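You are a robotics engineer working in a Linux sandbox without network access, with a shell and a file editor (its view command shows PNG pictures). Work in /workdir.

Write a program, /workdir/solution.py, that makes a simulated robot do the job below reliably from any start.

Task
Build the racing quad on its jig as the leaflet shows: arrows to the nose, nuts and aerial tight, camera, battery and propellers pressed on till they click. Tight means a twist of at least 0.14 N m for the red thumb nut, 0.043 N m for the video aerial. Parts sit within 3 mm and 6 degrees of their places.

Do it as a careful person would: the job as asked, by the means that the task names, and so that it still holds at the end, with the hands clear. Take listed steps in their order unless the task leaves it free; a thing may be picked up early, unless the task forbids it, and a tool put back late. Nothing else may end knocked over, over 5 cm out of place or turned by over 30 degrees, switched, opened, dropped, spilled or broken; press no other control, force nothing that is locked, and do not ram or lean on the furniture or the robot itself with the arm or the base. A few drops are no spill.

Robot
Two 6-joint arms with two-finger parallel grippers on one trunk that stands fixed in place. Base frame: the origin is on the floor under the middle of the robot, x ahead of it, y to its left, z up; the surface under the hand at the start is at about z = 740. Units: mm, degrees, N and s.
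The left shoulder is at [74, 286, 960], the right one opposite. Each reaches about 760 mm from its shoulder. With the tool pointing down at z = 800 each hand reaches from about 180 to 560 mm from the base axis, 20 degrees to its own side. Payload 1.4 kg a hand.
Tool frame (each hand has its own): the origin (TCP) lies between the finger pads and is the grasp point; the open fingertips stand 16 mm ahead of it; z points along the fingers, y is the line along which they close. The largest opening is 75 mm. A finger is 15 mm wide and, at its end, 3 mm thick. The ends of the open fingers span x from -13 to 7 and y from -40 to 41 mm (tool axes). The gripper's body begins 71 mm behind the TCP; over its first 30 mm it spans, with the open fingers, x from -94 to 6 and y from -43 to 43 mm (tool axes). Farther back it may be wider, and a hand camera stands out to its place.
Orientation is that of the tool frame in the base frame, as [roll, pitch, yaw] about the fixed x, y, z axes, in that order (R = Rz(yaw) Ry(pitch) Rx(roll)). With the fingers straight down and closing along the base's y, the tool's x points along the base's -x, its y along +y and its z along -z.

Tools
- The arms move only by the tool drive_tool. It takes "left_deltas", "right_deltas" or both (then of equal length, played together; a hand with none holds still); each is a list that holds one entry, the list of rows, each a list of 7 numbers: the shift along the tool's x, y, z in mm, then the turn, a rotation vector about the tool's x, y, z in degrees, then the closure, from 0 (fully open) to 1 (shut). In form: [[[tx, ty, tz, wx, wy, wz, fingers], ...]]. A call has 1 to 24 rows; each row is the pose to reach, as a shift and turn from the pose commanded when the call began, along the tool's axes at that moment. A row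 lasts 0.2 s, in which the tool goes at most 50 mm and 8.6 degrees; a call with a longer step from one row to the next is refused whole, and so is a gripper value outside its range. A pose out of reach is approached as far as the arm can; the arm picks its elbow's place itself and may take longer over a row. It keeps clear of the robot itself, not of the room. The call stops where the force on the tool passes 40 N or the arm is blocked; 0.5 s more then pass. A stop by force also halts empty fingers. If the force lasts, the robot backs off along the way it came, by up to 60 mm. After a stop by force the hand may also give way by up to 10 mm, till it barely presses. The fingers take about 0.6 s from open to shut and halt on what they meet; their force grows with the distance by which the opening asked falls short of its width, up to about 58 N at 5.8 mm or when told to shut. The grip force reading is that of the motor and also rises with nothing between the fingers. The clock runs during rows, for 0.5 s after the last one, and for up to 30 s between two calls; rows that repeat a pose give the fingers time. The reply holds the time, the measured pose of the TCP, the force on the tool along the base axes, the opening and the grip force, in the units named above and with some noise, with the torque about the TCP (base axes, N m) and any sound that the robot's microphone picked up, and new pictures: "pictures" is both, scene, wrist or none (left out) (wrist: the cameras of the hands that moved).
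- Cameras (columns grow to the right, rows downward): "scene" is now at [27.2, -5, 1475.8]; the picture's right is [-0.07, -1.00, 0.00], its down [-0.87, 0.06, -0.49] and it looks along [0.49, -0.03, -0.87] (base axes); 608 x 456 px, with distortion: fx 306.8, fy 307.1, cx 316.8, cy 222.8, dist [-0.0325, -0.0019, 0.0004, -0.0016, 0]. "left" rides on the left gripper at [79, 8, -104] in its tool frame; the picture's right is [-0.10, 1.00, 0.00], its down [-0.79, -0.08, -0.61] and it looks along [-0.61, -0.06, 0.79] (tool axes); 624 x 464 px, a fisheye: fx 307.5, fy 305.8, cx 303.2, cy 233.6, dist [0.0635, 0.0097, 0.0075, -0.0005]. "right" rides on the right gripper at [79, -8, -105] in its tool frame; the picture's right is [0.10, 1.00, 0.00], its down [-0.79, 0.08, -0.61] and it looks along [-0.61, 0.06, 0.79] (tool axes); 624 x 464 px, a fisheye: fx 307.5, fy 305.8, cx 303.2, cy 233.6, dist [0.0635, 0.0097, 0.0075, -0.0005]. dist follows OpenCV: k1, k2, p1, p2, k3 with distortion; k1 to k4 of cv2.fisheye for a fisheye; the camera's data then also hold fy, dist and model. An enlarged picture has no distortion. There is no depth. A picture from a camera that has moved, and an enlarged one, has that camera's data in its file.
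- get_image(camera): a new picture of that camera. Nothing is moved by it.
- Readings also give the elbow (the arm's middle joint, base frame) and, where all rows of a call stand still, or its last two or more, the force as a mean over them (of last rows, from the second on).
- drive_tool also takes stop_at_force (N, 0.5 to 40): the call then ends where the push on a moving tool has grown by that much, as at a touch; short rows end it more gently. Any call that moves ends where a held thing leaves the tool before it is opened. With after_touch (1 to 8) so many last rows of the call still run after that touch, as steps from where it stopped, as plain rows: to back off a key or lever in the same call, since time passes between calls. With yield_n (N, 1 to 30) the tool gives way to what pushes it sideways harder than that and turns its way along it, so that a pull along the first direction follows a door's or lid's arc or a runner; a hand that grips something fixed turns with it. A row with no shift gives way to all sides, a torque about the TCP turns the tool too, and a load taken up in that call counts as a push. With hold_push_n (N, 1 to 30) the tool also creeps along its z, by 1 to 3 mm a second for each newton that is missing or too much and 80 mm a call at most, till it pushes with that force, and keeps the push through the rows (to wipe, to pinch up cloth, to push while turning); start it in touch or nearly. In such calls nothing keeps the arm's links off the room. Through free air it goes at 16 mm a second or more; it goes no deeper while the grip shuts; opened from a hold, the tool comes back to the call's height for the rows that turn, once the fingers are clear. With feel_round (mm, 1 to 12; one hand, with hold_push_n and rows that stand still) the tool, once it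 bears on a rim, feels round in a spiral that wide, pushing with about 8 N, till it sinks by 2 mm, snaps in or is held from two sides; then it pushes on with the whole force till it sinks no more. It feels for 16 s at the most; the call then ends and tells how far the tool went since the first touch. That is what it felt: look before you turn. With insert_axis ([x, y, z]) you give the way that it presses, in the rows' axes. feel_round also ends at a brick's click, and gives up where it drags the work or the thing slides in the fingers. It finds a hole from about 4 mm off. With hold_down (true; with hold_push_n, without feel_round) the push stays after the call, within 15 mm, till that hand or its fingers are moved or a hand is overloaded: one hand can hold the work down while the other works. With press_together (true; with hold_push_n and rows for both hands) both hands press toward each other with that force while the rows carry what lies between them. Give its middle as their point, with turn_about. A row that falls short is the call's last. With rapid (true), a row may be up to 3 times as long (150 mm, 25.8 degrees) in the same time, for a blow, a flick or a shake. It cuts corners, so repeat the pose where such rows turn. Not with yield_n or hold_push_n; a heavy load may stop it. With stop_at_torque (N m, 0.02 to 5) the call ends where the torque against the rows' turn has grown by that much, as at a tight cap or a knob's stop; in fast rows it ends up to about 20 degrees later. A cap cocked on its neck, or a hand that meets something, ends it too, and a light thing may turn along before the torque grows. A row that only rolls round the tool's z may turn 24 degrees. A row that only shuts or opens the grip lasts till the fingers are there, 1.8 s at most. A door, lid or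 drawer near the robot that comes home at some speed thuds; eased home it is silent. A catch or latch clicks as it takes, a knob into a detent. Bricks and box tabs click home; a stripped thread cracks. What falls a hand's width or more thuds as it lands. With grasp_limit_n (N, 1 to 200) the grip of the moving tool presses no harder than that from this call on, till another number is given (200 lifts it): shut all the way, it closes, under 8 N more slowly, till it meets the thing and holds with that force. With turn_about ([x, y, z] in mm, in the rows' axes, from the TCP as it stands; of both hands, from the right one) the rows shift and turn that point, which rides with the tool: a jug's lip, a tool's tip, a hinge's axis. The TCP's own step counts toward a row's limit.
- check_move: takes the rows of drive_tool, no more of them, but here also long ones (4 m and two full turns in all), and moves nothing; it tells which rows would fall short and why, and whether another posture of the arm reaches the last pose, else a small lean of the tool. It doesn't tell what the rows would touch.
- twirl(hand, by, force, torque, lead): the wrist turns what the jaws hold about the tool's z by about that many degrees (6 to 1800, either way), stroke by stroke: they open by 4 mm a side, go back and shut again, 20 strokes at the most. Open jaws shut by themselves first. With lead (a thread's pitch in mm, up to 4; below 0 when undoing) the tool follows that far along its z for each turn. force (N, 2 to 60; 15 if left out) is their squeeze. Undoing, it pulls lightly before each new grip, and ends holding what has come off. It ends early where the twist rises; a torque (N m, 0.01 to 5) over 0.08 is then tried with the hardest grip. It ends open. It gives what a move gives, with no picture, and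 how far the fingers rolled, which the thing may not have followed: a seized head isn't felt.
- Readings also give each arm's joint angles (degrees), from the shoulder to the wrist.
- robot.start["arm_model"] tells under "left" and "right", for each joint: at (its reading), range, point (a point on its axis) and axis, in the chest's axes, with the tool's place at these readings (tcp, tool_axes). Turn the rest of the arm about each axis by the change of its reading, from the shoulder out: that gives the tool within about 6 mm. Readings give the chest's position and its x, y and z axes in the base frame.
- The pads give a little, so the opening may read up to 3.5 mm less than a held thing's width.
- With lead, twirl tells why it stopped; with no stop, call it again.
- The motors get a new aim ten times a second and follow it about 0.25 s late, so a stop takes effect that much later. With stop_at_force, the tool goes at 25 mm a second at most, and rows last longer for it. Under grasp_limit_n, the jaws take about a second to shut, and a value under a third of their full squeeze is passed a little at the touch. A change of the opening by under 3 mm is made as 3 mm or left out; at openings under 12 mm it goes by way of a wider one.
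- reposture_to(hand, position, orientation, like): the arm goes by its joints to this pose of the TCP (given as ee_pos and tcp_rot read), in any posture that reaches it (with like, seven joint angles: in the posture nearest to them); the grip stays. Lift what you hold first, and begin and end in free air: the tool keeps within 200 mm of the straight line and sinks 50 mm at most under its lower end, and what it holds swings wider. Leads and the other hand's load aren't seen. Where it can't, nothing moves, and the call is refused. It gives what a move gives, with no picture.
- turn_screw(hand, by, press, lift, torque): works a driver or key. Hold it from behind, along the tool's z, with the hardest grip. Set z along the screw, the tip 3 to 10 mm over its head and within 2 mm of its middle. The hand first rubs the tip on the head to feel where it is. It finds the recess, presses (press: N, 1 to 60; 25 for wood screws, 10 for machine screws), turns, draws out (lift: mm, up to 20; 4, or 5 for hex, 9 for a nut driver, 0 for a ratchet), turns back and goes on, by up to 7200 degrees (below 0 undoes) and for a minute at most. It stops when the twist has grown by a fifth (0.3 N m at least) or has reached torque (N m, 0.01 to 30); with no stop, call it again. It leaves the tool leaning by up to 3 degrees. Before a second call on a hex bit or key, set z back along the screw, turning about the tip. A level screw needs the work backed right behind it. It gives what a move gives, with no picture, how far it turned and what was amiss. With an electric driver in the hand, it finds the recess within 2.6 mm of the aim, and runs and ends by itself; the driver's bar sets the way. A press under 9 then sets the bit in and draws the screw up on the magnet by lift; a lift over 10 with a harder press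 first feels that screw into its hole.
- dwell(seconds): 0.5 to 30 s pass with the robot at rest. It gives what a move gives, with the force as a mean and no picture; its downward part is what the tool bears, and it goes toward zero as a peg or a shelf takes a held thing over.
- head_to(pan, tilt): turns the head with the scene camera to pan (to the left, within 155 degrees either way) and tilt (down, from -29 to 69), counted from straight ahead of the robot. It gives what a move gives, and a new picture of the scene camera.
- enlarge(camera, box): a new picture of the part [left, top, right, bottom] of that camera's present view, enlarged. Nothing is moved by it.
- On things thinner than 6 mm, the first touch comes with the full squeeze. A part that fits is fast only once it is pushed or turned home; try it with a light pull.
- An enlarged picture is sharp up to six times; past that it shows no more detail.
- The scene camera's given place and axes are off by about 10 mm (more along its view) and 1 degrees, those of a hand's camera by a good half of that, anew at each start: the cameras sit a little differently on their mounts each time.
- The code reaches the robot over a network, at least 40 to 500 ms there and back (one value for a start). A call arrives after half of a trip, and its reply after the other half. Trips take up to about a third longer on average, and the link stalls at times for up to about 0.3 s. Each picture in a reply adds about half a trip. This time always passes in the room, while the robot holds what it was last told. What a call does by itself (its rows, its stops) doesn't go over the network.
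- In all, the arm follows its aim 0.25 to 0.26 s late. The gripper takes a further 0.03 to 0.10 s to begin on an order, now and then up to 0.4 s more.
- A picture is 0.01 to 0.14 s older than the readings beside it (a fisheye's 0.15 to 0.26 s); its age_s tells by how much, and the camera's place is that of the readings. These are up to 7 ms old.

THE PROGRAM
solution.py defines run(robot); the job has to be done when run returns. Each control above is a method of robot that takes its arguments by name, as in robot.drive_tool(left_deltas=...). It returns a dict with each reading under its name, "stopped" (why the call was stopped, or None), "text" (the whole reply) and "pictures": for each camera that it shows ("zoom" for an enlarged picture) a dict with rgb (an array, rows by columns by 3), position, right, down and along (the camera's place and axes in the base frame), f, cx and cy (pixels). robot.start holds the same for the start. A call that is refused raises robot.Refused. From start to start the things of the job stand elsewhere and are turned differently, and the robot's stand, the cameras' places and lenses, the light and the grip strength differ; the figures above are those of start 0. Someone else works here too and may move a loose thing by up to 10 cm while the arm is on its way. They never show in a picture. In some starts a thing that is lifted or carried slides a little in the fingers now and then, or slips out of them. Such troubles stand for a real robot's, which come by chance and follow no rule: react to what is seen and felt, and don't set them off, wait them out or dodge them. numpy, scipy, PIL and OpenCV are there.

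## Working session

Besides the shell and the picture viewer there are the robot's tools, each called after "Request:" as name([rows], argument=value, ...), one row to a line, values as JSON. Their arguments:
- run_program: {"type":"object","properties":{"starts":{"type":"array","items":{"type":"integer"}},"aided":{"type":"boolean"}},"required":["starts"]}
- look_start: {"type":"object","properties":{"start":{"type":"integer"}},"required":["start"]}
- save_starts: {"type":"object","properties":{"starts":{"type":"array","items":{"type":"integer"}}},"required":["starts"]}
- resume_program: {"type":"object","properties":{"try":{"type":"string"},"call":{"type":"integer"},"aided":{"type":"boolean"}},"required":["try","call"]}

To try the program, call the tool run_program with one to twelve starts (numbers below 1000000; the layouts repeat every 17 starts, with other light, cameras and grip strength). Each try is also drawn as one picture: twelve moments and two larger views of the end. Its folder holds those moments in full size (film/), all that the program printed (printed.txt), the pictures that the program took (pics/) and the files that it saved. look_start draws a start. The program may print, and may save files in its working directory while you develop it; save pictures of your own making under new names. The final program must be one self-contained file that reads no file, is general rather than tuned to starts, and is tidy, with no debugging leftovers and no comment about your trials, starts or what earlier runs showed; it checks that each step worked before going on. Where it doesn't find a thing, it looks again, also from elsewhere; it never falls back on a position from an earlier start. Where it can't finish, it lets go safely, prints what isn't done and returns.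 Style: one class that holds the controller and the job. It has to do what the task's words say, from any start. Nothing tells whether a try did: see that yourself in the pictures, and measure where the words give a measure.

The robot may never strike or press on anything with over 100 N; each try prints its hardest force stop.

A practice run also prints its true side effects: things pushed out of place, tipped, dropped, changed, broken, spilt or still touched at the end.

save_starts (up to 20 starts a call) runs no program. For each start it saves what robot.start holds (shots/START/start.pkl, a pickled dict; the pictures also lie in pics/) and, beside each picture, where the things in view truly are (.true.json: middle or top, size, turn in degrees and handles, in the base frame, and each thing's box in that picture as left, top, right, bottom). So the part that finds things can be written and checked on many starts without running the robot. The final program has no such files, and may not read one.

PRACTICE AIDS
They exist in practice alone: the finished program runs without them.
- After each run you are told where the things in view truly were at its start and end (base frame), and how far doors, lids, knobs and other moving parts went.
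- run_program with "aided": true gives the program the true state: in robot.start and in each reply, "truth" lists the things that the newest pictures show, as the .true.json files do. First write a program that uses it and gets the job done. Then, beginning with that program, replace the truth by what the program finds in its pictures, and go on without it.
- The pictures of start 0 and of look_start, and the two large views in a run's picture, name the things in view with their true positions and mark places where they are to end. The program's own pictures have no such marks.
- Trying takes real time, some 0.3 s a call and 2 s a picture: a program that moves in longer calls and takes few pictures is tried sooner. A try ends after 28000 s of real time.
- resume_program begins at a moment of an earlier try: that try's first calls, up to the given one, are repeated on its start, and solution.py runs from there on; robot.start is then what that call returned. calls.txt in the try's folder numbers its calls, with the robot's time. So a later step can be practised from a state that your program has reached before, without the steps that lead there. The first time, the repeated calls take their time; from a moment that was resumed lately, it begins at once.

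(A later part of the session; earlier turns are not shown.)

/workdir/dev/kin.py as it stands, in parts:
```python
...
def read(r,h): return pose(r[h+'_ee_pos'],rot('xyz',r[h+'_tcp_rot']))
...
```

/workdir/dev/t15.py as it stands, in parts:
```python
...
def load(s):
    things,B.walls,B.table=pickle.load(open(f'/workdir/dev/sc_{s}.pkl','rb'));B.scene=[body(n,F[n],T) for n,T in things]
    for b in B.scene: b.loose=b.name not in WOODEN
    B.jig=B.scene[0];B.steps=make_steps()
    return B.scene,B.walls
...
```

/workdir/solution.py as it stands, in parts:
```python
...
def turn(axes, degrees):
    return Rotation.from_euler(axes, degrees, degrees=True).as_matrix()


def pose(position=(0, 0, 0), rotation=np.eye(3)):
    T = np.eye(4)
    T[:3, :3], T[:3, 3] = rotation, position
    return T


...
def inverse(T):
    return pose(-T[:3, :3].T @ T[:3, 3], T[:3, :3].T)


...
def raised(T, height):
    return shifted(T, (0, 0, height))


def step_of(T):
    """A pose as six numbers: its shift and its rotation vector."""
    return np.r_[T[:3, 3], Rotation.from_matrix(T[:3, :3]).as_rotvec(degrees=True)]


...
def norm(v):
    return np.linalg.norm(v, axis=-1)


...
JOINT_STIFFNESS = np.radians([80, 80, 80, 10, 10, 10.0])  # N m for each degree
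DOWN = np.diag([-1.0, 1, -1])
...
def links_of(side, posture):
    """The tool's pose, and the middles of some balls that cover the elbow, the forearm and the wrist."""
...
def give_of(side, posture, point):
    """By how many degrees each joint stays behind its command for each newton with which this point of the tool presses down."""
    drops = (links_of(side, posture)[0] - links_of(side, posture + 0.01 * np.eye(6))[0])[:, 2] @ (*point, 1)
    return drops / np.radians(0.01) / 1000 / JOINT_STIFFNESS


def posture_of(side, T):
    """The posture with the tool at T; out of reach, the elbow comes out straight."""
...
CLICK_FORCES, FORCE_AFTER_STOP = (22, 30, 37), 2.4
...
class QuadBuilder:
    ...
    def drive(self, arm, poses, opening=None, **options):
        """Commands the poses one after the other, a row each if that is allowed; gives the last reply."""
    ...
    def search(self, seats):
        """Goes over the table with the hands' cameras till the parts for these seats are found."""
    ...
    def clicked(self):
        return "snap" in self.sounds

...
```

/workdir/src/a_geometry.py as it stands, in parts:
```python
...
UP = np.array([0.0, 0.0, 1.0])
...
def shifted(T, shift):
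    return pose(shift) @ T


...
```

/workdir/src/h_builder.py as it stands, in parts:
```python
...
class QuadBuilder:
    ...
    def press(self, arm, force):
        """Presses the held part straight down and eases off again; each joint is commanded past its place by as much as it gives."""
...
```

```bash
cd /workdir && grep -n "pick purple propeller left cost 6.4" runs/034_start18/log.txt; awk '/pick purple propeller left cost 6.4/{f=1} f{print; if(++n>48) exit}' runs/034_start18/log.txt | cut -c1-210; awk '/def drive\(/,/def descend/' solution.py; sed -n '/^def give_of/,/^def /p' solution.py; grep -n "STIFF" solution.py
```

```text
1524: pick purple propeller left cost 6.4 final w 14 at [-5.  1. 19.] pitch 32 32 open 30.0 30.0 stroke 0.0 from [384. 340. 740.] to [592. 112. 785.]
 pick purple propeller left cost 6.4 final w 14 at [-5.  1. 19.] pitch 32 32 open 30.0 30.0 stroke 0.0 from [384. 340. 740.] to [592. 112. 785.]
  1137 drive l n10  [389.  333.7 832.5] F [-0.  0.  1.] o 29.9 g 0.1  stops so far: 1
  1138 drive l n10  [387.2 335.6 807.7] F [-1. -0.  2.] o 29.9 g 0.1  stops so far: 1
   miss [-0.6 -0.2 -0.9] [ 0.1 -0.3  0.1] r323
  1139 LOOK f392 0.1s tip [-0.4 -1.5 -0.8  0.1  0.2  0. ] grpr68 pupr94 pupr59 ba91
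  1140 drive l n15  [387.7 337.9 769.5] F [-1.  0.  2.] o 29.9 g 0.1  stops so far: 1
   miss [-0.4 -0.6 -0.6] [ 0.3 -0.1 -0. ] r323
  1141 LOOK f865 0.4s tip [ 0.1 -0.7  0.2  0.1 -0.   0.1] grpr64 pupr53
  1142 drive l n1 grasp_lim=45.0 [387.6 337.5 769.8] F [-1. -1. -1.] o 12.2 g 33.9  stops so far: 1
  1143 drive l n5  [386.4 335.5 811.6] F [ 2. -0. -2.] o 12.2 g 40.2  stops so far: 1
  1144 drive l n17  [593.9  92.3 863.9] F [ 3. -2.  0.] o 12.2 g 39.8  stops so far: 1
  1145 drive l n10  [592.3  93.5 835.4] F [-1. -0.  1.] o 12.2 g 40.2  stops so far: 1
   miss [0.7 1.6 2.3] [-0.  -0.2 -0. ] r560
  1146 LOOK f834 0.7s tip [ 0.  -0.1 -0.7 -0.   0.1 -0.2] ji100 topl75 pupr58 nu32 puar51 grip [-0.8 -0.1 -0.8 -0.6  0.5 -1. ] 
  1147 drive l n11  [593.1  95.6 831.1] F [ 5. -2. -0.] o 12.2 g 40.3  stops so far: 1
   miss [ 0.1 -1.1 -1.8] [ 0.2 -0.4 -0.1] r561
  1148 LOOK f852 0.7s tip [ 0.4  0.3 -0.2 -0.  -0.1 -0.1] topl82 pupr57 nu47 puar55 grip [ 0.  -0.  -0.   0.  -0.  -0.2] 
  1149 drive l n11  [590.5  94.2 833.9] F [1. 0. 1.] o 12.2 g 40.5  stops so far: 1
   miss [-1.3  0.6  0.6] [-0.  -0.4 -0. ] r561
  1150 LOOK f852 0.7s tip [-0.  -0.4 -0.   0.  -0.  -0. ] topl81 pupr57 nu43 puar49 grip [-0.  -0.   0.1 -0.2  0.1  0.1] 
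  1151 drive l n15  [593.8  95.  818.2] F [ 1. -0.  0.] o 12.2 g 40.0  stops so far: 1
  1152 LOOK f799 0.5s tip [ 0.7  0.2  0.4  0.  -0.1 -0.1] topl83 pupr77 nu38 grip [-0.3  0.  -0.1  0.2  0.7 -0. ] SLID
 at [ 2.  -1.7  2.3 -0.3  0.4 -0.6]
 ON
  1153 drive l n7  [594.8  92.  818.3] F [ 0. -0.  3.] o 12.2 g 40.3  stops so far: 1
  1154 LOOK f799 0.5s tip [ 0.6  1.3  0.3 -0.1 -0.1 -0. ] topl75 pupr74 nu38 puar20 grip [ 0.1 -0.1  0.  -0.2 -0.2 -0.4] 
 at [ 2.4 -4.8  2.6 -0.8 -0.8  0.2]
 PRESS 22
  1155 drive l n14  [597.6  89.4 824.9] F [ 4. -1. -1.] o 12.2 g 40.2  stops so far: 1
 PRESS 30
  1156 drive l n17  [594.3  92.5 819.7] F [-4.  3. -2.] o 12.2 g 40.3  heard: snap stops so far: 1
  1157 drive l n1  [593.5  92.  816.4] F [ 2. -2.  1.] o 30.2 g 0.0  stops so far: 1
  1158 drive l n4  [594.5  91.2 851.4] F [-1.  1. -1.] o 30.2 g 0.0  stops so far: 1
  1159 LOOK f615 0.6s tip [-0.4  1.3 -2.2 -0.2  0.3 -0.1] ji78 topl84 pupr70 ba88 ae67 nu38 puar59
 seated True [ 0.1 -0.1  1.  -0.2  0.4  1.6]
MOVE 32 done 16 call 1159
 pick green propeller left cost 7.0 final w 14 at [-5.  0. 19.] pitch 22 22 open 30.0 30.0 stroke 0.0 from [344.  78. 740.] to [444. 111. 786.]
  1160 drive l n12  [340.3  64.8 828.1] F [ 3. -1. -1.] o 30.2 g 0.2  stops so far: 1
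  1161 drive l n10  [340.8  64.4 808.7] F [ 1. -0.  1.] o 30.2 g 0.1  stops so far: 1
   miss [ 1.6 -0.8 -1. ] [-0.  -0.2  0.1] r356
  1162 LOOK f444 0.5s tip [-0.4  0.3 -0.1 -0.1  0.1 -0.1] ji94 tr84 ra95 topl48 bopl33 grar68 blbo54 yebo20 sl80 puar48 puar78 rebo51 grpr87
  1163 drive l n15  [339.2  64.2 769.9] F [-0.  1.  1.] o 30.2 g 0.1  stops so far: 1
   miss [-0.3 -1.1 -0.5] [-0.1 -0.2  0. ] r356
  1164 LOOK f829 0.4s tip [-0.2  0.3  0.  -0.   0.1  0. ] ji73 grpr48
  1165 drive l n1 grasp_lim=45.0 [337.6  63.8 769.6] F [-1.  1. -0.] o 13.0 g 27.7  stops so far: 1
  1166 drive l n5  [335.7  63.6 810.9] F [-1.  0. -2.] o 13.0 g 37.3  stops so far: 1
  1167 drive l n6  [442.3  98.9 859.5] F [-2.  1.  0.] o 13.0 g 36.4  stops so far: 1
  1168 drive l n10  [442.9 102.1 832.8] F [-1.  0. -0.] o 13.0 g 37.3  stops so far: 1
   miss [-0.1  0.1  0.8] [-0.1 -0.3 -0. ] r422
    def drive(self, arm, poses, opening=None, **options):
        """Commands the poses one after the other, a row each if that is allowed; gives the last reply."""
        poses = [T for a, b in zip([arm.aim, *poses], poses) for T in line(a, b, 140 if "rapid" in options else 47)]
        arm.opening, arm.parked = arm.opening if opening is None else opening, False
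        for k in range(0, len(poses), 24):
            rows = [[*step_of(inverse(arm.aim) @ T).tolist(), float(np.clip(1 - arm.opening / OPEN, 0, 1))] for T in poses[k:k + 24]]
            reply = self.note(self.robot.drive_tool(**{arm.side + "_deltas": [rows]}, **options))
            arm.aim = arm.read if reply["stopped"] else poses[k + len(rows) - 1]
            if arm.held and arm.gap < max(arm.width - 6, 1.5):
                self.report_slip(arm)
            if reply["stopped"]:
                break
        return reply

    def report_slip(self, arm):
        """The fingers have closed further: the part has turned in them, or is gone."""
        self.note(self.robot.dwell(seconds=1))
        part, arm.width = arm.held, arm.gap
        if arm.gap < 1.5:
            part.T, arm.held = self.held_pose(arm), None
            self.forget(part)
        raise Trouble(f"the {part.name} slipped in the fingers")

    def drive_freely(self, arm, poses, opening=None):
        stopped = self.drive(arm, poses, opening)["stopped"]
        if stopped:
            raise Trouble(f"the {arm.side} arm was stopped: {stopped}")

    def follow(self, arm, poses, opening=None, stride=40.0):
        """Goes through the poses in free air."""
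        rows = [arm.aim]
        for before, T in zip([arm.aim, *poses], poses):
            if len(line(rows[-1], T, stride)) > 1 and before is not rows[-1]:
                rows += line(rows[-1], before, stride)
                rows[-1] = before
        rows += line(rows[-1], poses[-1], stride)
        self.drive_freely(arm, rows[1:], opening)

    def hand_pose(self, arm):
        return true_tool(arm, arm.read, arm.errors)

    def set_opening(self, arm, opening, **options):
        """Moves the fingers, with the hand at ease where it is."""
        return self.drive(arm, [pose(arm.read[:3, 3], arm.aim[:3, :3])], opening, **options)

    def rise(self, arm, height):
        start = pose(self.hand_pose(arm)[:3, 3], true_tool(arm, arm.aim, arm.errors)[:3, :3])
        way = [within_reach(arm, T) if k > 0 else T for k, T in enumerate(line(start, raised(start, height + TRAILING[2]), 10))]
        self.follow(arm, list(command_for(arm, np.array(way))), stride=11)

    @staticmethod
    def around(arm, T, offsets):
        """The commands for T with these offsets: outward from the shoulder, towards the other arm and up."""
        out = unit((T[:3, 3] - shoulder_of(arm.side)) * (1, 1, 0))
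        axes = np.array([out, SIDES[arm.side] * np.cross(out, UP), UP])
        return list(command_for(arm, np.array([shifted(T, offset @ axes) for offset in np.array(offsets)])))

    def descend(self, arm, T, height, beyond=0.0):
def give_of(side, posture, point):
    """By how many degrees each joint stays behind its command for each newton with which this point of the tool presses down."""
    drops = (links_of(side, posture)[0] - links_of(side, posture + 0.01 * np.eye(6))[0])[:, 2] @ (*point, 1)
    return drops / np.radians(0.01) / 1000 / JOINT_STIFFNESS


def posture_of(side, T):
689:JOINT_STIFFNESS = np.radians([80, 80, 80, 10, 10, 10.0])  # N m for each degree
723:    return drops / np.radians(0.01) / 1000 / JOINT_STIFFNESS
```

```bash
cd /workdir && python - <<'E'
import glob,re
for f in sorted(glob.glob('runs/03[2-6]_*/log.txt')):
    L=open(f).read().split('\n')
    for i,l in enumerate(L):
        if l.startswith(' pick'): pk=re.sub(r'cost.*pitch','',l[6:]);pk=re.sub(r'open.*to','',pk)
        if l.startswith(' PRESS') and 'stopped' in L[i+1]:
            prev=[x for x in L[i-6:i] if ' drive ' in x][-1]
            print(f.split('/')[1],pk,l,'|',re.search(r'\[.*?\]',prev)[0],'|',re.sub(r'the commanded pose.*?one','',L[i+1])[:190])
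E
sed -n 680,735p solution.py
```

```text
033_start26 green propeller right  0 0  [456. -32. 786.]  PRESS 37 | [444.6 -38.4 783.5] |   1509 drive r n22  [441.  -37.6 783.7] F [1. 0. 1.] o 12.5 g 43.8 stopped in row 15 (right hand): the arm was blocked;  stops so far: 4 stopped in row 15 (right hand): the arm was blocked; 
033_start26 green propeller left  22 23  [456. -32. 786.]  PRESS 37 | [440.5 -37.  787.4] |   1729 drive l n22  [441.5 -36.8 786.8] F [-1. -0.  1.] o 11.9 g 43.0 stopped in row 14 (left hand): the arm was blocked;  stops so far: 7 stopped in row 14 (left hand): the arm was blocked;
033_start27 green propeller right  46 46  [594. -58. 785.]  PRESS 30 | [592.4 -36.6 801.4] |   2153 drive r n17  [593.9 -37.5 802.4] F [-2. -2.  0.] o 12.0 g 38.4 stopped in row 12 (right hand): the arm was blocked;  stops so far: 1 stopped in row 12 (right hand): the arm was blocke
033_start27 green propeller right  46 46  [594. -58. 785.]  PRESS 37 | [593.9 -37.5 802.4] |   2154 drive r n22  [596.3 -37.5 806.9] F [-2. -2.  1.] o 12.0 g 38.3 stopped in row 11 (right hand): the arm was blocked (hand on something outside);  stops so far: 2 stopped in row 11 (rig
034_start17 green propeller left  40 40  [566. -63. 786.]  PRESS 30 | [555.  -75.8 813.2] |   801 drive l n17  [554.1 -76.3 809.7] F [-5.  4.  4.] o 12.2 g 39.6 stopped in row 12 (left hand): the arm was blocked;  heard: snap stops so far: 1 stopped in row 12 (left hand): the arm w
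035_start30 green propeller left  46 46  [411.  86. 785.]  PRESS 30 | [408.8  72.1 803.8] |   897 drive l n17  [409.5  73.2 804.1] F [-0.  1.  1.] o 12.1 g 41.0 stopped in row 10 (left hand): the arm was blocked;  stops so far: 1 stopped in row 10 (left hand): the arm was blocked; 
035_start30 green propeller left  46 46  [411.  86. 785.]  PRESS 37 | [409.5  73.2 804.1] |   898 drive l n22  [410.6  73.9 804.4] F [-1. -0.  1.] o 12.1 g 40.6 stopped in row 9 (left hand): the arm was blocked;  stops so far: 2 stopped in row 9 (left hand): the arm was blocked; 
035_start30 green propeller left  40 40  [557. -65. 785.]  PRESS 30 | [558.6 -81.  820.7] |   1070 drive l n18  [555.6 -78.7 809.6] F [-2.  0.  0.] o 12.1 g 42.4 stopped in row 13 (left hand): the arm was blocked;  stops so far: 3 stopped in row 13 (left hand): the arm was blocked;
035_start30 green propeller left  40 40  [557. -65. 785.]  PRESS 37 | [555.6 -78.7 809.6] |   1071 drive l n22  [555.7 -78.6 804.8] F [-9.  5.  7.] o 12.1 g 42.3 stopped in row 12 (left hand): the arm was blocked;  heard: snap stops so far: 4 stopped in row 12 (left hand): the arm 
035_start32 green propeller left  22 22  [563.  68. 785.]  PRESS 30 | [565.   60.2 815.2] |   845 drive l n17  [564.   58.9 812.1] F [-1.  2.  2.] o 13.0 g 37.5 stopped in row 13 (left hand): the arm was blocked (hand on something outside);  heard: snap stops so far: 1 stopped in r

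# ---------------------------------------------------------------- an arm's joints and their errors
# A posture is (bearing, shoulder, elbow, wrist, side lean, roll); these functions take stacks of them too.

SIDES = {"left": 1, "right": -1}
UPPER_ARM, FOREARM, FOREARM_KINK = 264.0, np.hypot(245, 60), np.arctan2(60, 245)
WRIST_IN_TOOL = np.array([-44.0, 0, -166.3])
LOWEST = np.array([-120, -40, 27, -84, -75, -114.0])
HIGHEST = np.array([120, 100, 155, 84, 75, 114.0])
JOINT_STIFFNESS = np.radians([80, 80, 80, 10, 10, 10.0])  # N m for each degree
DOWN = np.diag([-1.0, 1, -1])


def shoulder_of(side):
    return np.array([60.0, 300.0 * SIDES[side], 960.0])


def level_axes(bearing):
    """The level directions away from the shoulder and across that."""
    out = np.stack([np.cos(bearing), np.sin(bearing), 0 * bearing], -1)
    return out, np.cross(UP, out)


def links_of(side, posture):
    """The tool's pose, and the middles of some balls that cover the elbow, the forearm and the wrist."""
    bearing, shoulder, elbow, wrist, lean, roll = np.radians(np.moveaxis(posture, -1, 0))[..., None]
    out, across = level_axes(bearing[..., 0])
    elbow_at = shoulder_of(side) + 20 * out + UPPER_ARM * (np.sin(shoulder) * out + np.cos(shoulder) * UP)
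    slope = shoulder + elbow - FOREARM_KINK
    wrist_at = elbow_at + FOREARM * (np.sin(slope) * out + np.cos(slope) * UP)
    pitch = np.pi - shoulder - elbow - wrist
    down, ahead = np.sin(pitch) * out - np.cos(pitch) * UP, np.cos(pitch) * out + np.sin(pitch) * UP
    beside = np.cos(lean) * across - np.sin(lean) * down
    T = np.zeros((*bearing.shape[:-1], 4, 4))
    T[..., :3, :3] = np.stack([-np.cos(roll) * ahead - np.sin(roll) * beside, np.cos(roll) * beside - np.sin(roll) * ahead,
                               np.cos(lean) * down + np.sin(lean) * across], -1)
    T[..., :3, 3], T[..., 3, 3] = wrist_at + 74 * down - T[..., :3, :3] @ WRIST_IN_TOOL, 1
    return T, np.stack([elbow_at, (elbow_at + wrist_at) / 2, wrist_at, wrist_at + 74 * down + 50 * ahead], -2)


def give_of(side, posture, point):
    """By how many degrees each joint stays behind its command for each newton with which this point of the tool presses down."""
    drops = (links_of(side, posture)[0] - links_of(side, posture + 0.01 * np.eye(6))[0])[:, 2] @ (*point, 1)
    return drops / np.radians(0.01) / 1000 / JOINT_STIFFNESS


def posture_of(side, T):
    """The posture with the tool at T; out of reach, the elbow comes out straight."""
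    R = T[..., :3, :3]
    point = T[..., :3, 3] + R @ WRIST_IN_TOOL - shoulder_of(side)
    bearing = np.arctan2(point[..., 1], point[..., 0])
    out, across = level_axes(bearing)
    pitch = np.arctan2(dot(R[..., 2], out), -R[..., 2, 2])
    ahead = out * np.cos(pitch)[..., None] + UP * np.sin(pitch)[..., None]
    far, high = norm(point[..., :2]) - 20 - 74 * np.sin(pitch), point[..., 2] + 74 * np.cos(pitch)
    bend = np.arccos(np.clip((far ** 2 + high ** 2 - UPPER_ARM ** 2 - FOREARM ** 2) / (2 * UPPER_ARM * FOREARM), -1, 1))
```

```bash
cd /workdir; awk '/pick green propeller left.*pitch 46/{f=1} f{print; if(++n>150) exit}' runs/035_start30/log.txt | grep -v "miss \[" | sed 's/stops so far.*//' | cut -c1-170 | grep -n "pick\|PRESS\| at \|TROUB\|snap\|block\|seated\|MOTOR\|ON\|STRAI"; grep -n "pick green propeller" runs/035_start30/log.txt | cut -c1-170; grep -c snap runs/035_start30/log.txt
```

```text
1: pick green propeller left cost 18.4 final w 14 at [-6. -3. 17.] pitch 46 46 open 23.0 30.0 stroke 0.0 from [589. 337. 740.] to [411.  86. 785.]
19: at [ 1.2  0.5  2.6 -0.1 -0.6  0.3]
20: ON
23: at [ 1.4  0.5  2.   0.5 -0.   1.7]
24: PRESS 22
26: PRESS 30
27:  897 drive l n17  [409.5  73.2 804.1] F [-0.  1.  1.] o 12.1 g 41.0 stopped in row 10 (left hand): the arm was blocked; the commanded pose is now the measured one 
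28: PRESS 37
29:  898 drive l n22  [410.6  73.9 804.4] F [-1. -0.  1.] o 12.1 g 40.6 stopped in row 9 (left hand): the arm was blocked; the commanded pose is now the measured one 
31:TROUBLE the green propeller did not click
41: MOTOR [ 0.1  0.1 -0.1 -0.  -0.1 -3.2] change -3.4
42: pick green propeller left cost 0.0 final w 14 at [-2.  0. 18.] pitch 0 0 open 30.0 30.0 stroke 0.0 from [409.  84. 787.] to [413.  87. 785.]
49: ON
52: at [ 1.1 -0.5  2.  -1.3 -1.   5.3]
53: PRESS 22
55: PRESS 30
57: PRESS 37
60:TROUBLE the green propeller did not click
70: MOTOR [ 0.1  0.2 -0.1  0.  -0.1 -0.6] change -1.1
71: pick green propeller left cost 0.0 final w 14 at [ 2. -0. 18.] pitch 0 0 open 30.0 30.0 stroke 0.0 from [409.  84. 787.] to [411.  85. 785.]
80: ON
83: at [-1.2  0.6  2.4  1.7  0.4  6.1]
84: PRESS 22
85:  954 drive l n14  [409.1  71.9 807. ] F [-1.  1. -1.] o 12.8 g 38.9  heard: snap 
86: STRAIGHTEN
88: at [-0.9  1.2  3.3  1.8  0.2  6.4]
91: at [-1.3  1.   1.6  1.7  0.3  6.3]
94: at [-1.2  0.2  1.1  1.7  0.2  6.2]
98: seated True [0. 0. 0. 0. 0. 0.]
100: pick green propeller left cost 1.5 drag [416.5 373.7 739.9] [-21.   36.4   0. ]
113: MOTOR [-0.1 -0.1  0.9  0.1 -0.  -2.1] change -1.8
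114: pick purple propeller left cost 12.1 final w 14 at [-5. -1. 19.] pitch 22 22 open 23.0 30.0 stroke 0.0 from [436. 385. 740.] to [408. -62. 785.]
1213: pick green propeller left cost 18.4 final w 14 at [-6. -3. 17.] pitch 46 46 open 23.0 30.0 stroke 0.0 from [589. 337. 740.] to [411.  86. 785.]
1259: pick green propeller left cost 0.0 final w 14 at [-2.  0. 18.] pitch 0 0 open 30.0 30.0 stroke 0.0 from [409.  84. 787.] to [413.  87. 785.]
1290: pick green propeller left cost 0.0 final w 14 at [ 2. -0. 18.] pitch 0 0 open 30.0 30.0 stroke 0.0 from [409.  84. 787.] to [411.  85. 785.]
1322: pick green propeller left cost 1.5 drag [416.5 373.7 739.9] [-21.   36.4   0. ]
1421: pick green propeller left cost 19.6 final w 14 at [ 6.  2. 18.] pitch 40 40 open 30.0 30.0 stroke 0.0 from [409. 411. 740.] to [557. -65. 785.]
6
```

```bash
cd /workdir && cat > /tmp/g.py <<'E'
exec(open('/workdir/solution.py').read())
np.set_printoptions(precision=1,suppress=True,linewidth=200)
def case(name,side,p,pitch,yaw,row,pt=(-6,0,14)):
    T=pose(p,turn('z',yaw)@DOWN@turn('y',-pitch))
    q=posture_of(side,T);g=give_of(side,q,pt);F=min(3*row,37)
    C=links_of(side,q+F*g)[0]
    print(name,'q',q,'dq',F*g,'Nm',F*g*JOINT_STIFFNESS,'shift %.0f'%norm((C-T)[:3,3]),'rot %.0f'%norm(step_of(inverse(T)@C)[3:]))
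case('26 r0 row15','right',(444,-38,784),0,35,15)
case('27 r46 row11.5','right',(593,-37,802),46,-17,11)
case('17 l40 row12','left',(555,-76,813),40,-30,10)
case('30 l46 row9.5','left',(409,72,804),46,-45,9.5)
case('30 l40 row12','left',(556,-79,810),40,-30,12)
case('32 l22 row13','left',(565,60,815),22,-17,10)
case('44 l32 row12','left',(593,95,818),32,17,12)
case('44 l32 row10','left',(593,95,818),32,17,10)
E
python /tmp/g.py; for r in runs/0[12]*; do :; done; ls -d runs/* | awk -F_ '{print $1}' | uniq | while read r; do d=$(ls -d ${r}_* | head -1); n=$(ls -d ${r}_* | wc -l); a=$(stat -c %Y $d/solution.py 2>/dev/null); f=$(ls -tr $d/pics | head -1); b=$(stat -c %Y $d/pics/$f); c=$(stat -c %Y $d/calls.txt); echo $r n=$n $d first=$(head -1 $d/calls.txt | cut -d' ' -f1) calls=$(wc -l < $d/calls.txt) pics=$(ls $d/pics | grep -c png) $(date -d @$a +%H:%M) $(date -d @$b +%H:%M) $(date -d @$c +%H:%M); done 2>/dev/null | tail -30
```

```text
26 r0 row15 q [34.4 65.7 48.2 66.1  0.   0.6] dq [ 0.  11.9  5.6 -8.1  0.1 -0. ] Nm [ 0.  16.7  7.8 -1.4  0.  -0. ] shift 123 rot 9
27 r46 row11.5 q [ 32.8  61.3  60.1  24.9 -33.3 -39.5] dq [ 0.  13.7  8.2 20.4 12.4 -0. ] Nm [ 0.  19.1 11.5  3.6  2.2 -0. ] shift 254 rot 44
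17 l40 row12 q [-38.2  63.1  53.   24.2   5.2   6.3] dq [ 0.  13.2  8.2 22.9 -1.6 -0. ] Nm [ 0.  18.4 11.4  4.  -0.3 -0. ] shift 259 rot 44
30 l46 row9.5 q [-30.   23.1 132.9 -21.  -10.7 -10.6] dq [ 0.   8.4  6.3 24.8  3.1 -0. ] Nm [ 0.  11.7  8.7  4.3  0.5 -0. ] shift 202 rot 40
30 l40 row12 q [-38.4  64.2  51.5  24.6   5.4   6.4] dq [ 0.  15.9  9.8 27.5 -2.  -0. ] Nm [ 0.  22.2 13.7  4.8 -0.3 -0. ] shift 304 rot 53
32 l22 row13 q [-25.8  64.8  43.1  50.4   3.3   8.1] dq [ 0.  11.8  6.7 10.2 -0.8 -0. ] Nm [ 0.  16.5  9.3  1.8 -0.1 -0. ] shift 174 rot 29
44 l32 row12 q [-24.4  61.1  51.3  42.4  20.5  36.8] dq [ 0.  14.4  8.5 16.3 -7.8 -0. ] Nm [ 0.  20.1 11.8  2.8 -1.4 -0. ] shift 230 rot 40
44 l32 row10 q [-24.4  61.1  51.3  42.4  20.5  36.8] dq [ 0.  12.   7.1 13.6 -6.5 -0. ] Nm [ 0.  16.8  9.8  2.4 -1.1 -0. ] shift 195 rot 33
runs/009 n=16 runs/009_start0 first=1 calls=13 pics=15 03:38 00:00 00:00
runs/010 n=4 runs/010_start0 first=1 calls=69 pics=33 04:24 00:00 00:00
runs/011 n=4 runs/011_start0 first=1 calls=69 pics=3 04:31 00:00 00:00
runs/012 n=2 runs/012_start2 first=1 calls=31 pics=21 04:40 00:00 00:00
runs/013 n=4 runs/013_start0 first=1 calls=98 pics=41 04:57 00:00 00:00
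runs/014 n=4 runs/014_start0 first=1 calls=23 pics=19 05:10 00:00 00:00
runs/015 n=4 runs/015_start0 first=1 calls=74 pics=55 05:13 00:00 00:00
runs/016 n=1 runs/016_start7 first=1 calls=284 pics=7 05:43 00:00 00:00
runs/017 n=1 runs/017_start7 first=1 calls=301 pics=3 06:03 00:00 00:00
runs/018 n=1 runs/018_start7 first=1 calls=446 pics=49 06:10 00:00 00:00
runs/019 n=4 runs/019_start0 first=1 calls=419 pics=163 06:30 00:00 00:00
runs/020 n=1 runs/020_start0 first=1 calls=526 pics=10 06:59 00:00 00:00
runs/021 n=1 runs/021_start0 first=1 calls=509 pics=1 07:35 00:00 00:00
runs/022 n=1 runs/022_start0 first=1 calls=526 pics=1 07:47 00:00 00:00
runs/023 n=1 runs/023_start0 first=1 calls=640 pics=24 07:55 00:00 00:00
runs/024 n=1 runs/024_start0 first=1 calls=488 pics=0 08:11 00:00
runs/025 n=1 runs/025_start0 first=1 calls=663 pics=19 08:13 00:00 00:00
runs/026 n=4 runs/026_start14 first=1 calls=41 pics=31 08:42 00:00 00:00
runs/027 n=4 runs/027_start13 first=1 calls=74 pics=52 08:55 00:00 00:00
runs/028 n=4 runs/028_start20 first=1 calls=813 pics=191 09:19 00:00 00:00
runs/029 n=1 runs/029_start23 first=1 calls=278 pics=1 10:32 00:00 00:00
runs/030 n=1 runs/030_start23 first=1 calls=347 pics=10 10:44 00:00 00:00
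runs/031 n=1 runs/031_start23 first=1 calls=453 pics=37 10:57 00:00 00:00
runs/032 n=1 runs/032_start23 first=1 calls=476 pics=67 11:14 00:00 00:00
runs/033 n=4 runs/033_start24 first=1 calls=1879 pics=1059 11:51 00:00 00:00
runs/034 n=4 runs/034_start17 first=1 calls=862 pics=212 14:48 00:00 00:00
runs/035 n=4 runs/035_start30 first=1 calls=1153 pics=343 17:59 00:00 00:00
runs/036 n=4 runs/036_start33 first=1 calls=845 pics=258 19:49 00:00 00:00
runs/037 n=4 runs/037_start37 first=1 calls=930 pics=238 21:01 00:00 00:00
runs/038 n=4 runs/038_start35 first=1 calls=1033 pics=300 22:09 00:00 00:00
```

```bash
cd /workdir && python - <<'E'
import cv2,json,numpy as np
L=[('038_start44',997),('038_start44',1003),('038_start44',1146),('038_start44',1150),('038_start44',1259),('038_start44',1263),('038_start44',1195),('038_start44',1039),('038_start35',992),('038_start35',996),('038_start35',1000),('038_start35',1042)]
ims=[]
for r,n in L:
    i=cv2.imread(f'runs/{r}/pics/{n}_zoom.png');j=json.load(open(f'runs/{r}/pics/{n}_zoom.json'))
    f=j['f'];c=np.array([j['cx'],j['cy']])+f*np.array([0.0,0.0])
    # centre on the fingertips
    m=np.array([79,8,-104.]);R=np.array([[-.1,1,0],[-.79,-.08,-.61],[-.61,-.06,.79]]);p=R@(np.array([0,0,14.])-m);c=c+f*p[:2]/p[2]
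    s=f/750;M=np.array([[2.4/s,0,200-2.4/s*c[0]],[0,2.4/s,200-2.4/s*c[1]]])
    o=cv2.warpAffine(i,M,(400,400),flags=cv2.INTER_CUBIC);o=(255*(o/255.)**.6).astype(np.uint8);cv2.putText(o,f'{r[-2:]} {n}',(3,16),0,.6,(0,255,255),2);ims.append(o)
cv2.imwrite('/tmp/m5.png',np.vstack([np.hstack(ims[k:k+4]) for k in range(0,12,4)]))
E
sed -n '1259,1302p' runs/035_start30/log.txt | grep -v "miss \[" | sed 's/stops so far.*//' | cut -c1-190
```

```text
 pick green propeller left cost 0.0 final w 14 at [-2.  0. 18.] pitch 0 0 open 30.0 30.0 stroke 0.0 from [409.  84. 787.] to [413.  87. 785.]
  916 drive l n13  [401.5  72.1 855.8] F [-3.  2. -0.] o 29.7 g 0.1  
  917 drive l n10  [399.9  75.5 833.4] F [ 1. -1.  1.] o 29.7 g 0.1  
  918 LOOK f409 1.6s tip [-0.2 -1.1  0.1  0.  -0.1 -0.1] ji59 tr76 topl60 grar67 puar61 puar59 blbo12 yebo24 grpr65 pupr76 ba62 ae50 sl52 bopl48 rebo51
  919 drive l n15  [409.5  76.1 804.3] F [ 1. -2. -0.] o 29.7 g 0.1  
  920 LOOK f643 1.1s tip [-0.1  0.1  0.1  0.   0.  -0. ] ji38 grar64 puar53 puar68 blbo5 grpr51 ba56 ae17 bopl27 rebo27
  921 drive l n1 grasp_lim=45.0 [408.2  76.5 804.3] F [-1.  1.  0.] o 13.0 g 41.0  
 ON
  922 drive l n7  [408.   73.5 803.8] F [1. 0. 4.] o 13.0 g 40.3  
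  923 LOOK f582 1.2s tip [ 0.7  1.5  0.2 -0.   0.  -0.2] ji51 grar68 puar60 puar65 blbo8 grpr62 ba50 ae47 bopl45 rebo26 grip [-0.6 -0.6 -0.4  0.7 -2.9 -4.9] SLID
 at [ 1.1 -0.5  2.  -1.3 -1.   5.3]
 PRESS 22
  924 drive l n14  [407.3  73.6 806.1] F [ 2. -1. -0.] o 13.0 g 40.9  
 PRESS 30
  925 drive l n17  [406.9  74.2 808.6] F [-3.  2. -1.] o 13.0 g 40.3  
 PRESS 37
  926 drive l n22  [407.4  74.1 810.7] F [-2.  1.  0.] o 13.0 g 40.5  
  927 drive l n1  [408.2  74.  812.9] F [-2.  1. -1.] o 29.9 g 0.0  
TROUBLE the green propeller did not click
  928 drive l n5  [409.8  73.4 853.6] F [-4.  2. -0.] o 29.9 g 0.0  
  929 drive l n13  [ 316.8  334.7 1137.9] F [1. 0. 2.] o 29.9 g 0.1  
SURVEY 939 gone []
FOUND 939  n 23 0s
MOVE 26 done 16 call 939
  940 drive l n12  [350.6 119.9 892.4] F [-2.  2. -1.] o 74.6 g 0.0  
  941 LOOK f878 1.4s tip [ 0.5  0.8  0.7  0.1 -0.  -0. ] ji61 topl58 grar45 puar67 puar78 blbo16 yebo19 grpr19 pupr55 ba90 ae48 nu50 sl63 sl22 bopl31 rebo30
  942 drive l n11  [345.4  41.3 889.3] F [2. 0. 0.] o 74.6 g 0.1  
  943 LOOK f729 1.3s tip [ 0.8  1.1  0.8  0.1  0.1 -0.1] ji86 topl65 grar53 puar68 puar62 grpr60 pupr64 ba64 ae83 nu73 sl49 sl21 bopl44
 MOTOR [ 0.1  0.2 -0.1  0.  -0.1 -0.6] change -1.1
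 pick green propeller left cost 0.0 final w 14 at [ 2. -0. 18.] pitch 0 0 open 30.0 30.0 stroke 0.0 from [409.  84. 787.] to [411.  85. 785.]
  944 drive l n13  [408.6  68.9 866.7] F [-1.  2. -0.] o 30.6 g 0.1  
  945 drive l n10  [408.8  70.5 844.6] F [-1.  0.  0.] o 30.6 g 0.1  
  946 LOOK f439 1.5s tip [ 0.  -0.6  0.1  0.1 -0.1  0.2] ji76 tr72 topl60 grar60 puar58 puar70 blbo24 yebo17 grpr56 pupr77 ba61 ae52 bopl37 rebo47
  947 drive l n15  [406.3  73.1 803.3] F [-1.  0. -1.] o 30.6 g 0.1  
  948 LOOK f667 0.9s tip [-0.1 -0.2 -0.1  0.  -0.   0. ] ji49 grar67 puar47 puar46 blbo6 grpr58 ba59 ae9 bopl28 rebo29
  949 drive l n17  [408.3  71.8 805.2] F [ 0. -0. -1.] o 30.6 g 0.0  
  950 LOOK f660 1.0s tip [-0.   0.1 -0.1  0.   0.  -0. ] ji52 grar71 puar47 puar58 blbo6 grpr55 ba61 ae7 bopl30 rebo32
  951 drive l n1 grasp_lim=45.0 [408.   71.8 806.2] F [ 1. -0.  0.] o 13.0 g 32.8  
 ON
```

View /tmp/m5.png

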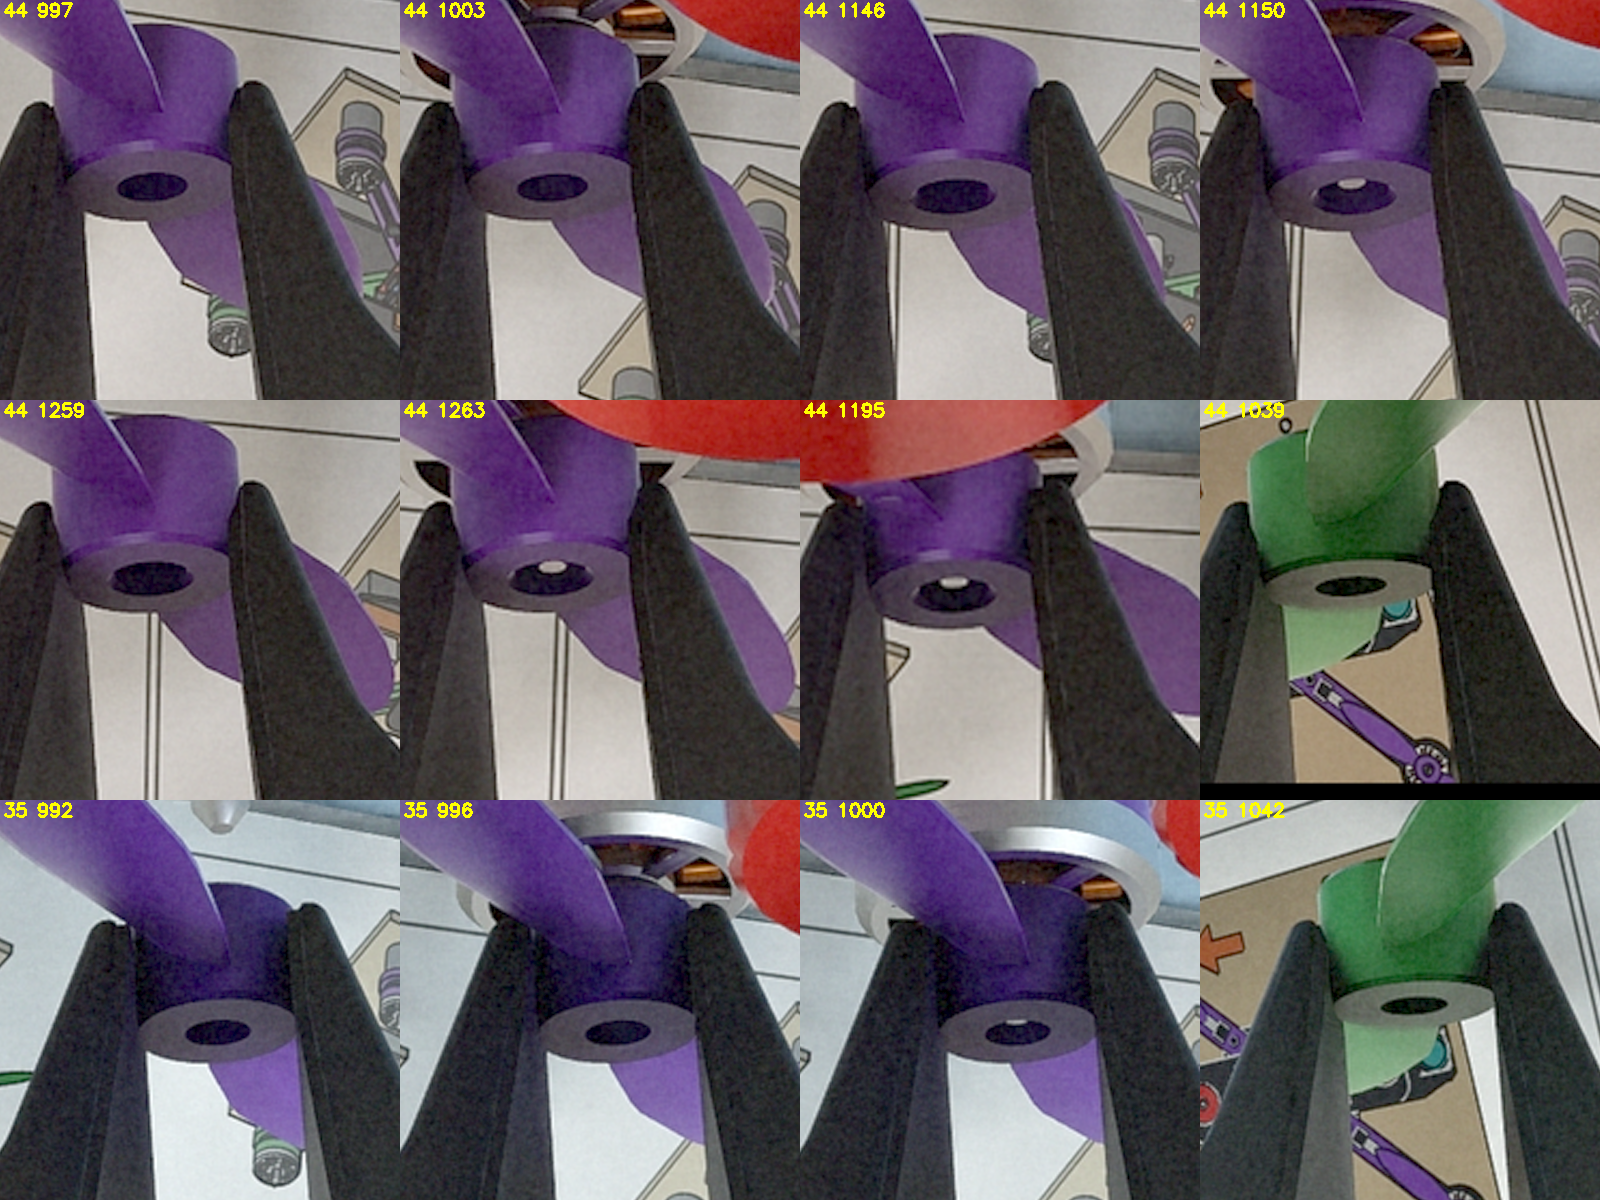

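```bash
cd /workdir && cp solution.py old/solution_final_038.py && cp -r src old/src_038 && awk '/^class QuadBuilder/,/def drive\(/' solution.py && cat > dev/press_exp.py <<'E'


import json
def run(robot):
    np.set_printoptions(precision=1, suppress=True, linewidth=200)
    b = QuadBuilder.__new__(QuadBuilder)
    b.robot, b.sounds = robot, ""
    arm = Record(side="left", held=None, opening=0.0, parked=False, grip=pose((-6, 0, 18)))
    b.arms = [arm]
    r = robot.dwell(seconds=0.5)
    arm.read = pose(r["left_ee_pos"], turn("xyz", r["left_tcp_rot"])); arm.gap = r["left_opening"]
    arm.aim = raised(arm.read, -4)
    def show(tag, r):
        odd = [l for l in r['text'].split('\n') if not l.startswith(('left', 'right', 'time', 'chest', 'head'))]
        print(tag, np.array(r['left_ee_pos']), np.array(r['left_tcp_rot']), 'F', np.array(r['left_wrist_force']), 'T', r['left_ft_torque'], 'o', r['left_opening'], r['left_grasp_force'], ' '.join(odd)[:150])
    class Spy:
        def drive_tool(s, **k):
            r = robot.drive_tool(**k); show('  n%d' % len(k['left_deltas'][0]), r); return r
    b.robot = Spy()
    def note(r):
        arm.read = pose(r["left_ee_pos"], turn("xyz", r["left_tcp_rot"])); arm.gap = r["left_opening"]; b.sounds += r['text']; return r
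    b.note = note
    def pic(): robot.enlarge(camera="left", box=[170, 110, 430, 370])
    show('start', r)
    exec(open('/workdir/dev/press_now.py').read(), {**globals(), **locals()})
E
cat > dev/press_now.py <<'E'
posture = posture_of(arm.side, pose(arm.read[:3, 3], arm.aim[:3, :3]))
give = give_of(arm.side, posture, arm.grip[:3, 3])
def to(forces, **k):
    print('to', forces)
    r = b.drive(arm, list(links_of(arm.side, posture + np.outer(forces, give))[0]), **k)
    if r['stopped']:
        arm.aim = links_of(arm.side, posture_of(arm.side, arm.read) + FORCE_AFTER_STOP * give)[0]
        b.drive(arm, [links_of(arm.side, posture)[0]] * 2)
    return r
pic()
to([3, 6, 9, 12, 12, 12]); to([15, 18, 21, 21, 21]); pic(); to([24, 26, 26, 26]); pic(); robot.enlarge(camera='scene', box=[240, 150, 400, 270])
to([21, 16, 11, 6, 0]); pic()
if not b.clicked():
    to([7, 14, 21, 28, 35, 42, 46, 46, 46, 39, 32, 25, 18, 11, 5, 0]); pic()
print('clicked', b.clicked())
E
cat src/*.py dev/press_exp.py > solution.py; python - <<'E'
exec(open('/workdir/solution.py').read())
class R:
    def rep(s): return dict(left_ee_pos=[594,95,818],left_tcp_rot=Rotation.from_matrix(turn('z',17)@DOWN@turn('y',-32)).as_euler('xyz',degrees=True),left_opening=12.,left_wrist_force=[0,0,0],left_ft_torque=[0,0,0],left_grasp_force=40,text='',stopped=None)
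    def dwell(s,**k): return s.rep()
    def drive_tool(s,**k): return s.rep()
    def enlarge(s,**k): pass
run(R())
E
```

```text
class QuadBuilder:
    def __init__(self, robot):
        self.robot = robot
        self.forms, self.grasps, self.steps = make_forms(), make_grasps(), make_steps()
        self.scene, self.walls, self.table, self.jig, self.leaflet = [], [], None, None, None
        self.upset, self.sounds, self.last_seen, self.leads, self.moves, self.surveys = False, "", None, [], 0, 0
        self.arms = [self.make_arm(side, robot.start) for side in SIDES]

    @staticmethod
    def make_arm(side, start):
        """An arm's state; its aim is the reading at which it should come to rest under the present command."""
        read = pose(start[side + "_ee_pos"], turn("xyz", start[side + "_tcp_rot"]))
        lens = {key: value for key, value in start["pictures"][side].items() if key != "rgb"}
        mount = inverse(read) @ camera_pose(lens)
        return Record(side=side, read=read, aim=read, lens=lens, given_mount=mount, mount=mount, opening=OPEN, gap=OPEN,
                      errors=0 * ERROR_SIZES, doubt=np.diag(ERROR_SIZES ** 2), last_look=posture_of(side, read),
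                      held=None, grip=None, first_grip=None, width=0.0, parked=False, calibrated=False)

    # ------------------------------------------------------------ moving

    def note(self, reply):
        for arm in self.arms:
            arm.read = pose(reply[arm.side + "_ee_pos"], turn("xyz", reply[arm.side + "_tcp_rot"]))
            arm.gap = reply[arm.side + "_opening"]
        self.sounds += "".join(line for line in reply["text"].splitlines() if line.startswith("heard"))
        return reply

    def drive(self, arm, poses, opening=None, **options):
start [594  95 818] [-180.   32. -163.] F [0 0 0] T [0, 0, 0] o 12.0 40 
to [3, 6, 9, 12, 12, 12]
  n6 [594  95 818] [-180.   32. -163.] F [0 0 0] T [0, 0, 0] o 12.0 40 
to [15, 18, 21, 21, 21]
  n5 [594  95 818] [-180.   32. -163.] F [0 0 0] T [0, 0, 0] o 12.0 40 
to [24, 26, 26, 26]
  n4 [594  95 818] [-180.   32. -163.] F [0 0 0] T [0, 0, 0] o 12.0 40 
to [21, 16, 11, 6, 0]
  n5 [594  95 818] [-180.   32. -163.] F [0 0 0] T [0, 0, 0] o 12.0 40 
to [7, 14, 21, 28, 35, 42, 46, 46, 46, 39, 32, 25, 18, 11, 5, 0]
  n18 [594  95 818] [-180.   32. -163.] F [0 0 0] T [0, 0, 0] o 12.0 40 
clicked False
```

Request:
resume_program(try="038_start44", call=1084)

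```text
start 44: the program ran to its end; ended at 2465 s after 14 calls; force stops 0; side effects: quad prop3 is still touched; picture: runs/039_start44/film.png
truly, at the start (base frame, mm): bottom plate middle [379.0, 32.0, 772.0], turned 51.0 degrees; green motor arm middle [356.0, 109.0, 755.0], turned -143.0 degrees; green motor arm middle [502.0, 226.0, 755.0], turned 94.0 degrees; purple motor arm middle [380.0, 224.0, 755.0], turned 120.0 degrees; purple motor arm middle [538.0, 221.0, 755.0], turned 91.0 degrees; red speed controller board middle [549.0, -117.0, 746.0], turned -95.0 degrees; blue flight controller board middle [350.0, -91.0, 746.0], turned 83.0 degrees; yellow video transmitter board middle [568.0, -352.0, 746.0], turned 0.0 degrees; top plate middle [468.0, -205.0, 759.0], turned -90.0 degrees; spacer sleeve middle [635.0, -135.0, 767.0], turned -90.0 degrees; spacer sleeve middle [635.0, -190.0, 767.0], turned -90.0 degrees; green push-on propeller middle [522.0, 361.0, 745.0], turned -98.0 degrees; green push-on propeller middle [407.0, 415.0, 745.0], turned -75.0 degrees; purple push-on propeller middle [489.0, 396.0, 745.0], turned -88.0 degrees; purple push-on propeller middle [404.0, 325.0, 745.0], turned -73.0 degrees; red thumb nut middle [395.0, -364.0, 747.0], turned 179.0 degrees
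truly, at the end (base frame, mm): bottom plate middle [520.0, 34.0, 790.0], turned -91.0 degrees; green motor arm middle [474.0, 83.0, 780.0], turned 134.0 degrees; green motor arm middle [567.0, -12.0, 780.0], turned -45.0 degrees; purple motor arm middle [570.0, 80.0, 780.0], turned 40.0 degrees; purple motor arm middle [474.0, -12.0, 780.0], turned -133.0 degrees; red speed controller board middle [521.0, 36.0, 775.0], turned -90.0 degrees; blue flight controller board middle [521.0, 36.0, 787.0], turned -90.0 degrees; yellow video transmitter board middle [521.0, 36.0, 799.0], turned -90.0 degrees; top plate middle [521.0, 35.0, 812.0], turned -90.0 degrees; spacer sleeve middle [521.0, 87.0, 785.0], turned -61.0 degrees; spacer sleeve middle [520.0, -17.0, 785.0], turned -37.0 degrees; green push-on propeller middle [447.0, 110.0, 791.0], turned -43.0 degrees; green push-on propeller middle [594.0, -39.0, 791.0], turned -50.0 degrees; purple push-on propeller middle [448.0, -40.0, 791.0], turned -132.0 degrees; purple push-on propeller middle [599.0, 105.0, 800.0], turned 48.0 degrees; red thumb nut middle [521.0, 87.0, 815.0], turned -123.0 degrees
start [593.7  92.5 815.7] [-177.    35.7 -148. ] F [ 0.8 -0.3  0.4] T [-0.03, -0.05, -0.03] o 12.4 37.7 stops so far: 3
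to [3, 6, 9, 12, 12, 12]
  n6 [590.5  90.5 810.1] [-177.1   34.9 -148.1] F [ 1.9 -1.5 11.8] T [-0.04, -0.05, -0.02] o 12.0 38.2 stops so far: 3
to [15, 18, 21, 21, 21]
  n5 [586.9  89.8 804.5] [-177.1   34.1 -148.2] F [ 2.2 -1.  17.9] T [0.01, -0.13, -0.04] o 12.0 37.9 stops so far: 3
to [24, 26, 26, 26]
  n4 [594.8  91.4 814.9] [-175.3   35.9 -146.7] F [-3.   0.5  0.8] T [0.02, -0.04, 0.04] o 12.0 37.7 stops so far: 4 stopped in row 4 (left hand): the arm was blocked; the commanded pose is now the measured one
  n2 [595.5  90.  818.5] [-176.2   35.5 -147.6] F [-1.1  0.7 -0.1] T [-0.01, 0.02, 0.03] o 12.0 37.6 stops so far: 4
to [21, 16, 11, 6, 0]
  n8 [594.5  92.8 815.9] [-176.9   35.2 -148.1] F [ 0.7 -0.5  0.4] T [0.01, -0.03, 0.04] o 12.0 37.3 stops so far: 4
to [7, 14, 21, 28, 35, 42, 46, 46, 46, 39, 32, 25, 18, 11, 5, 0]
  n18 [594.4  87.8 808.3] [-174.8   34.4 -147.4] F [-6.5  3.2  0.9] T [0.02, -0.02, 0.03] o 12.0 37.5 stops so far: 5 stopped in row 9 (left hand): the arm was blocked (hand on something outside); the commanded pose is now the measured one
  n2 [595.3  87.9 822.8] [-176.3   35.1 -148.1] F [-2.6  1.   0.1] T [-0.02, -0.03, -0.02] o 12.0 38.3 stops so far: 5
clicked False
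```

```bash
cd /workdir && cat > dev/press_now.py <<'E'
across = np.array([-.707, .707, 0])
rest = shifted(pose(arm.read[:3, 3] - UP / 2, arm.aim[:3, :3]), 4.5 * across)
b.drive(arm, [shifted(rest, sway * across) for sway in np.linspace(6, 0, 13) * (-1) ** np.arange(13)])
for f in (22, 30):
    if not b.clicked(): b.press(arm, f)
print('clicked', b.clicked())
E
```

```text
(no output)
```

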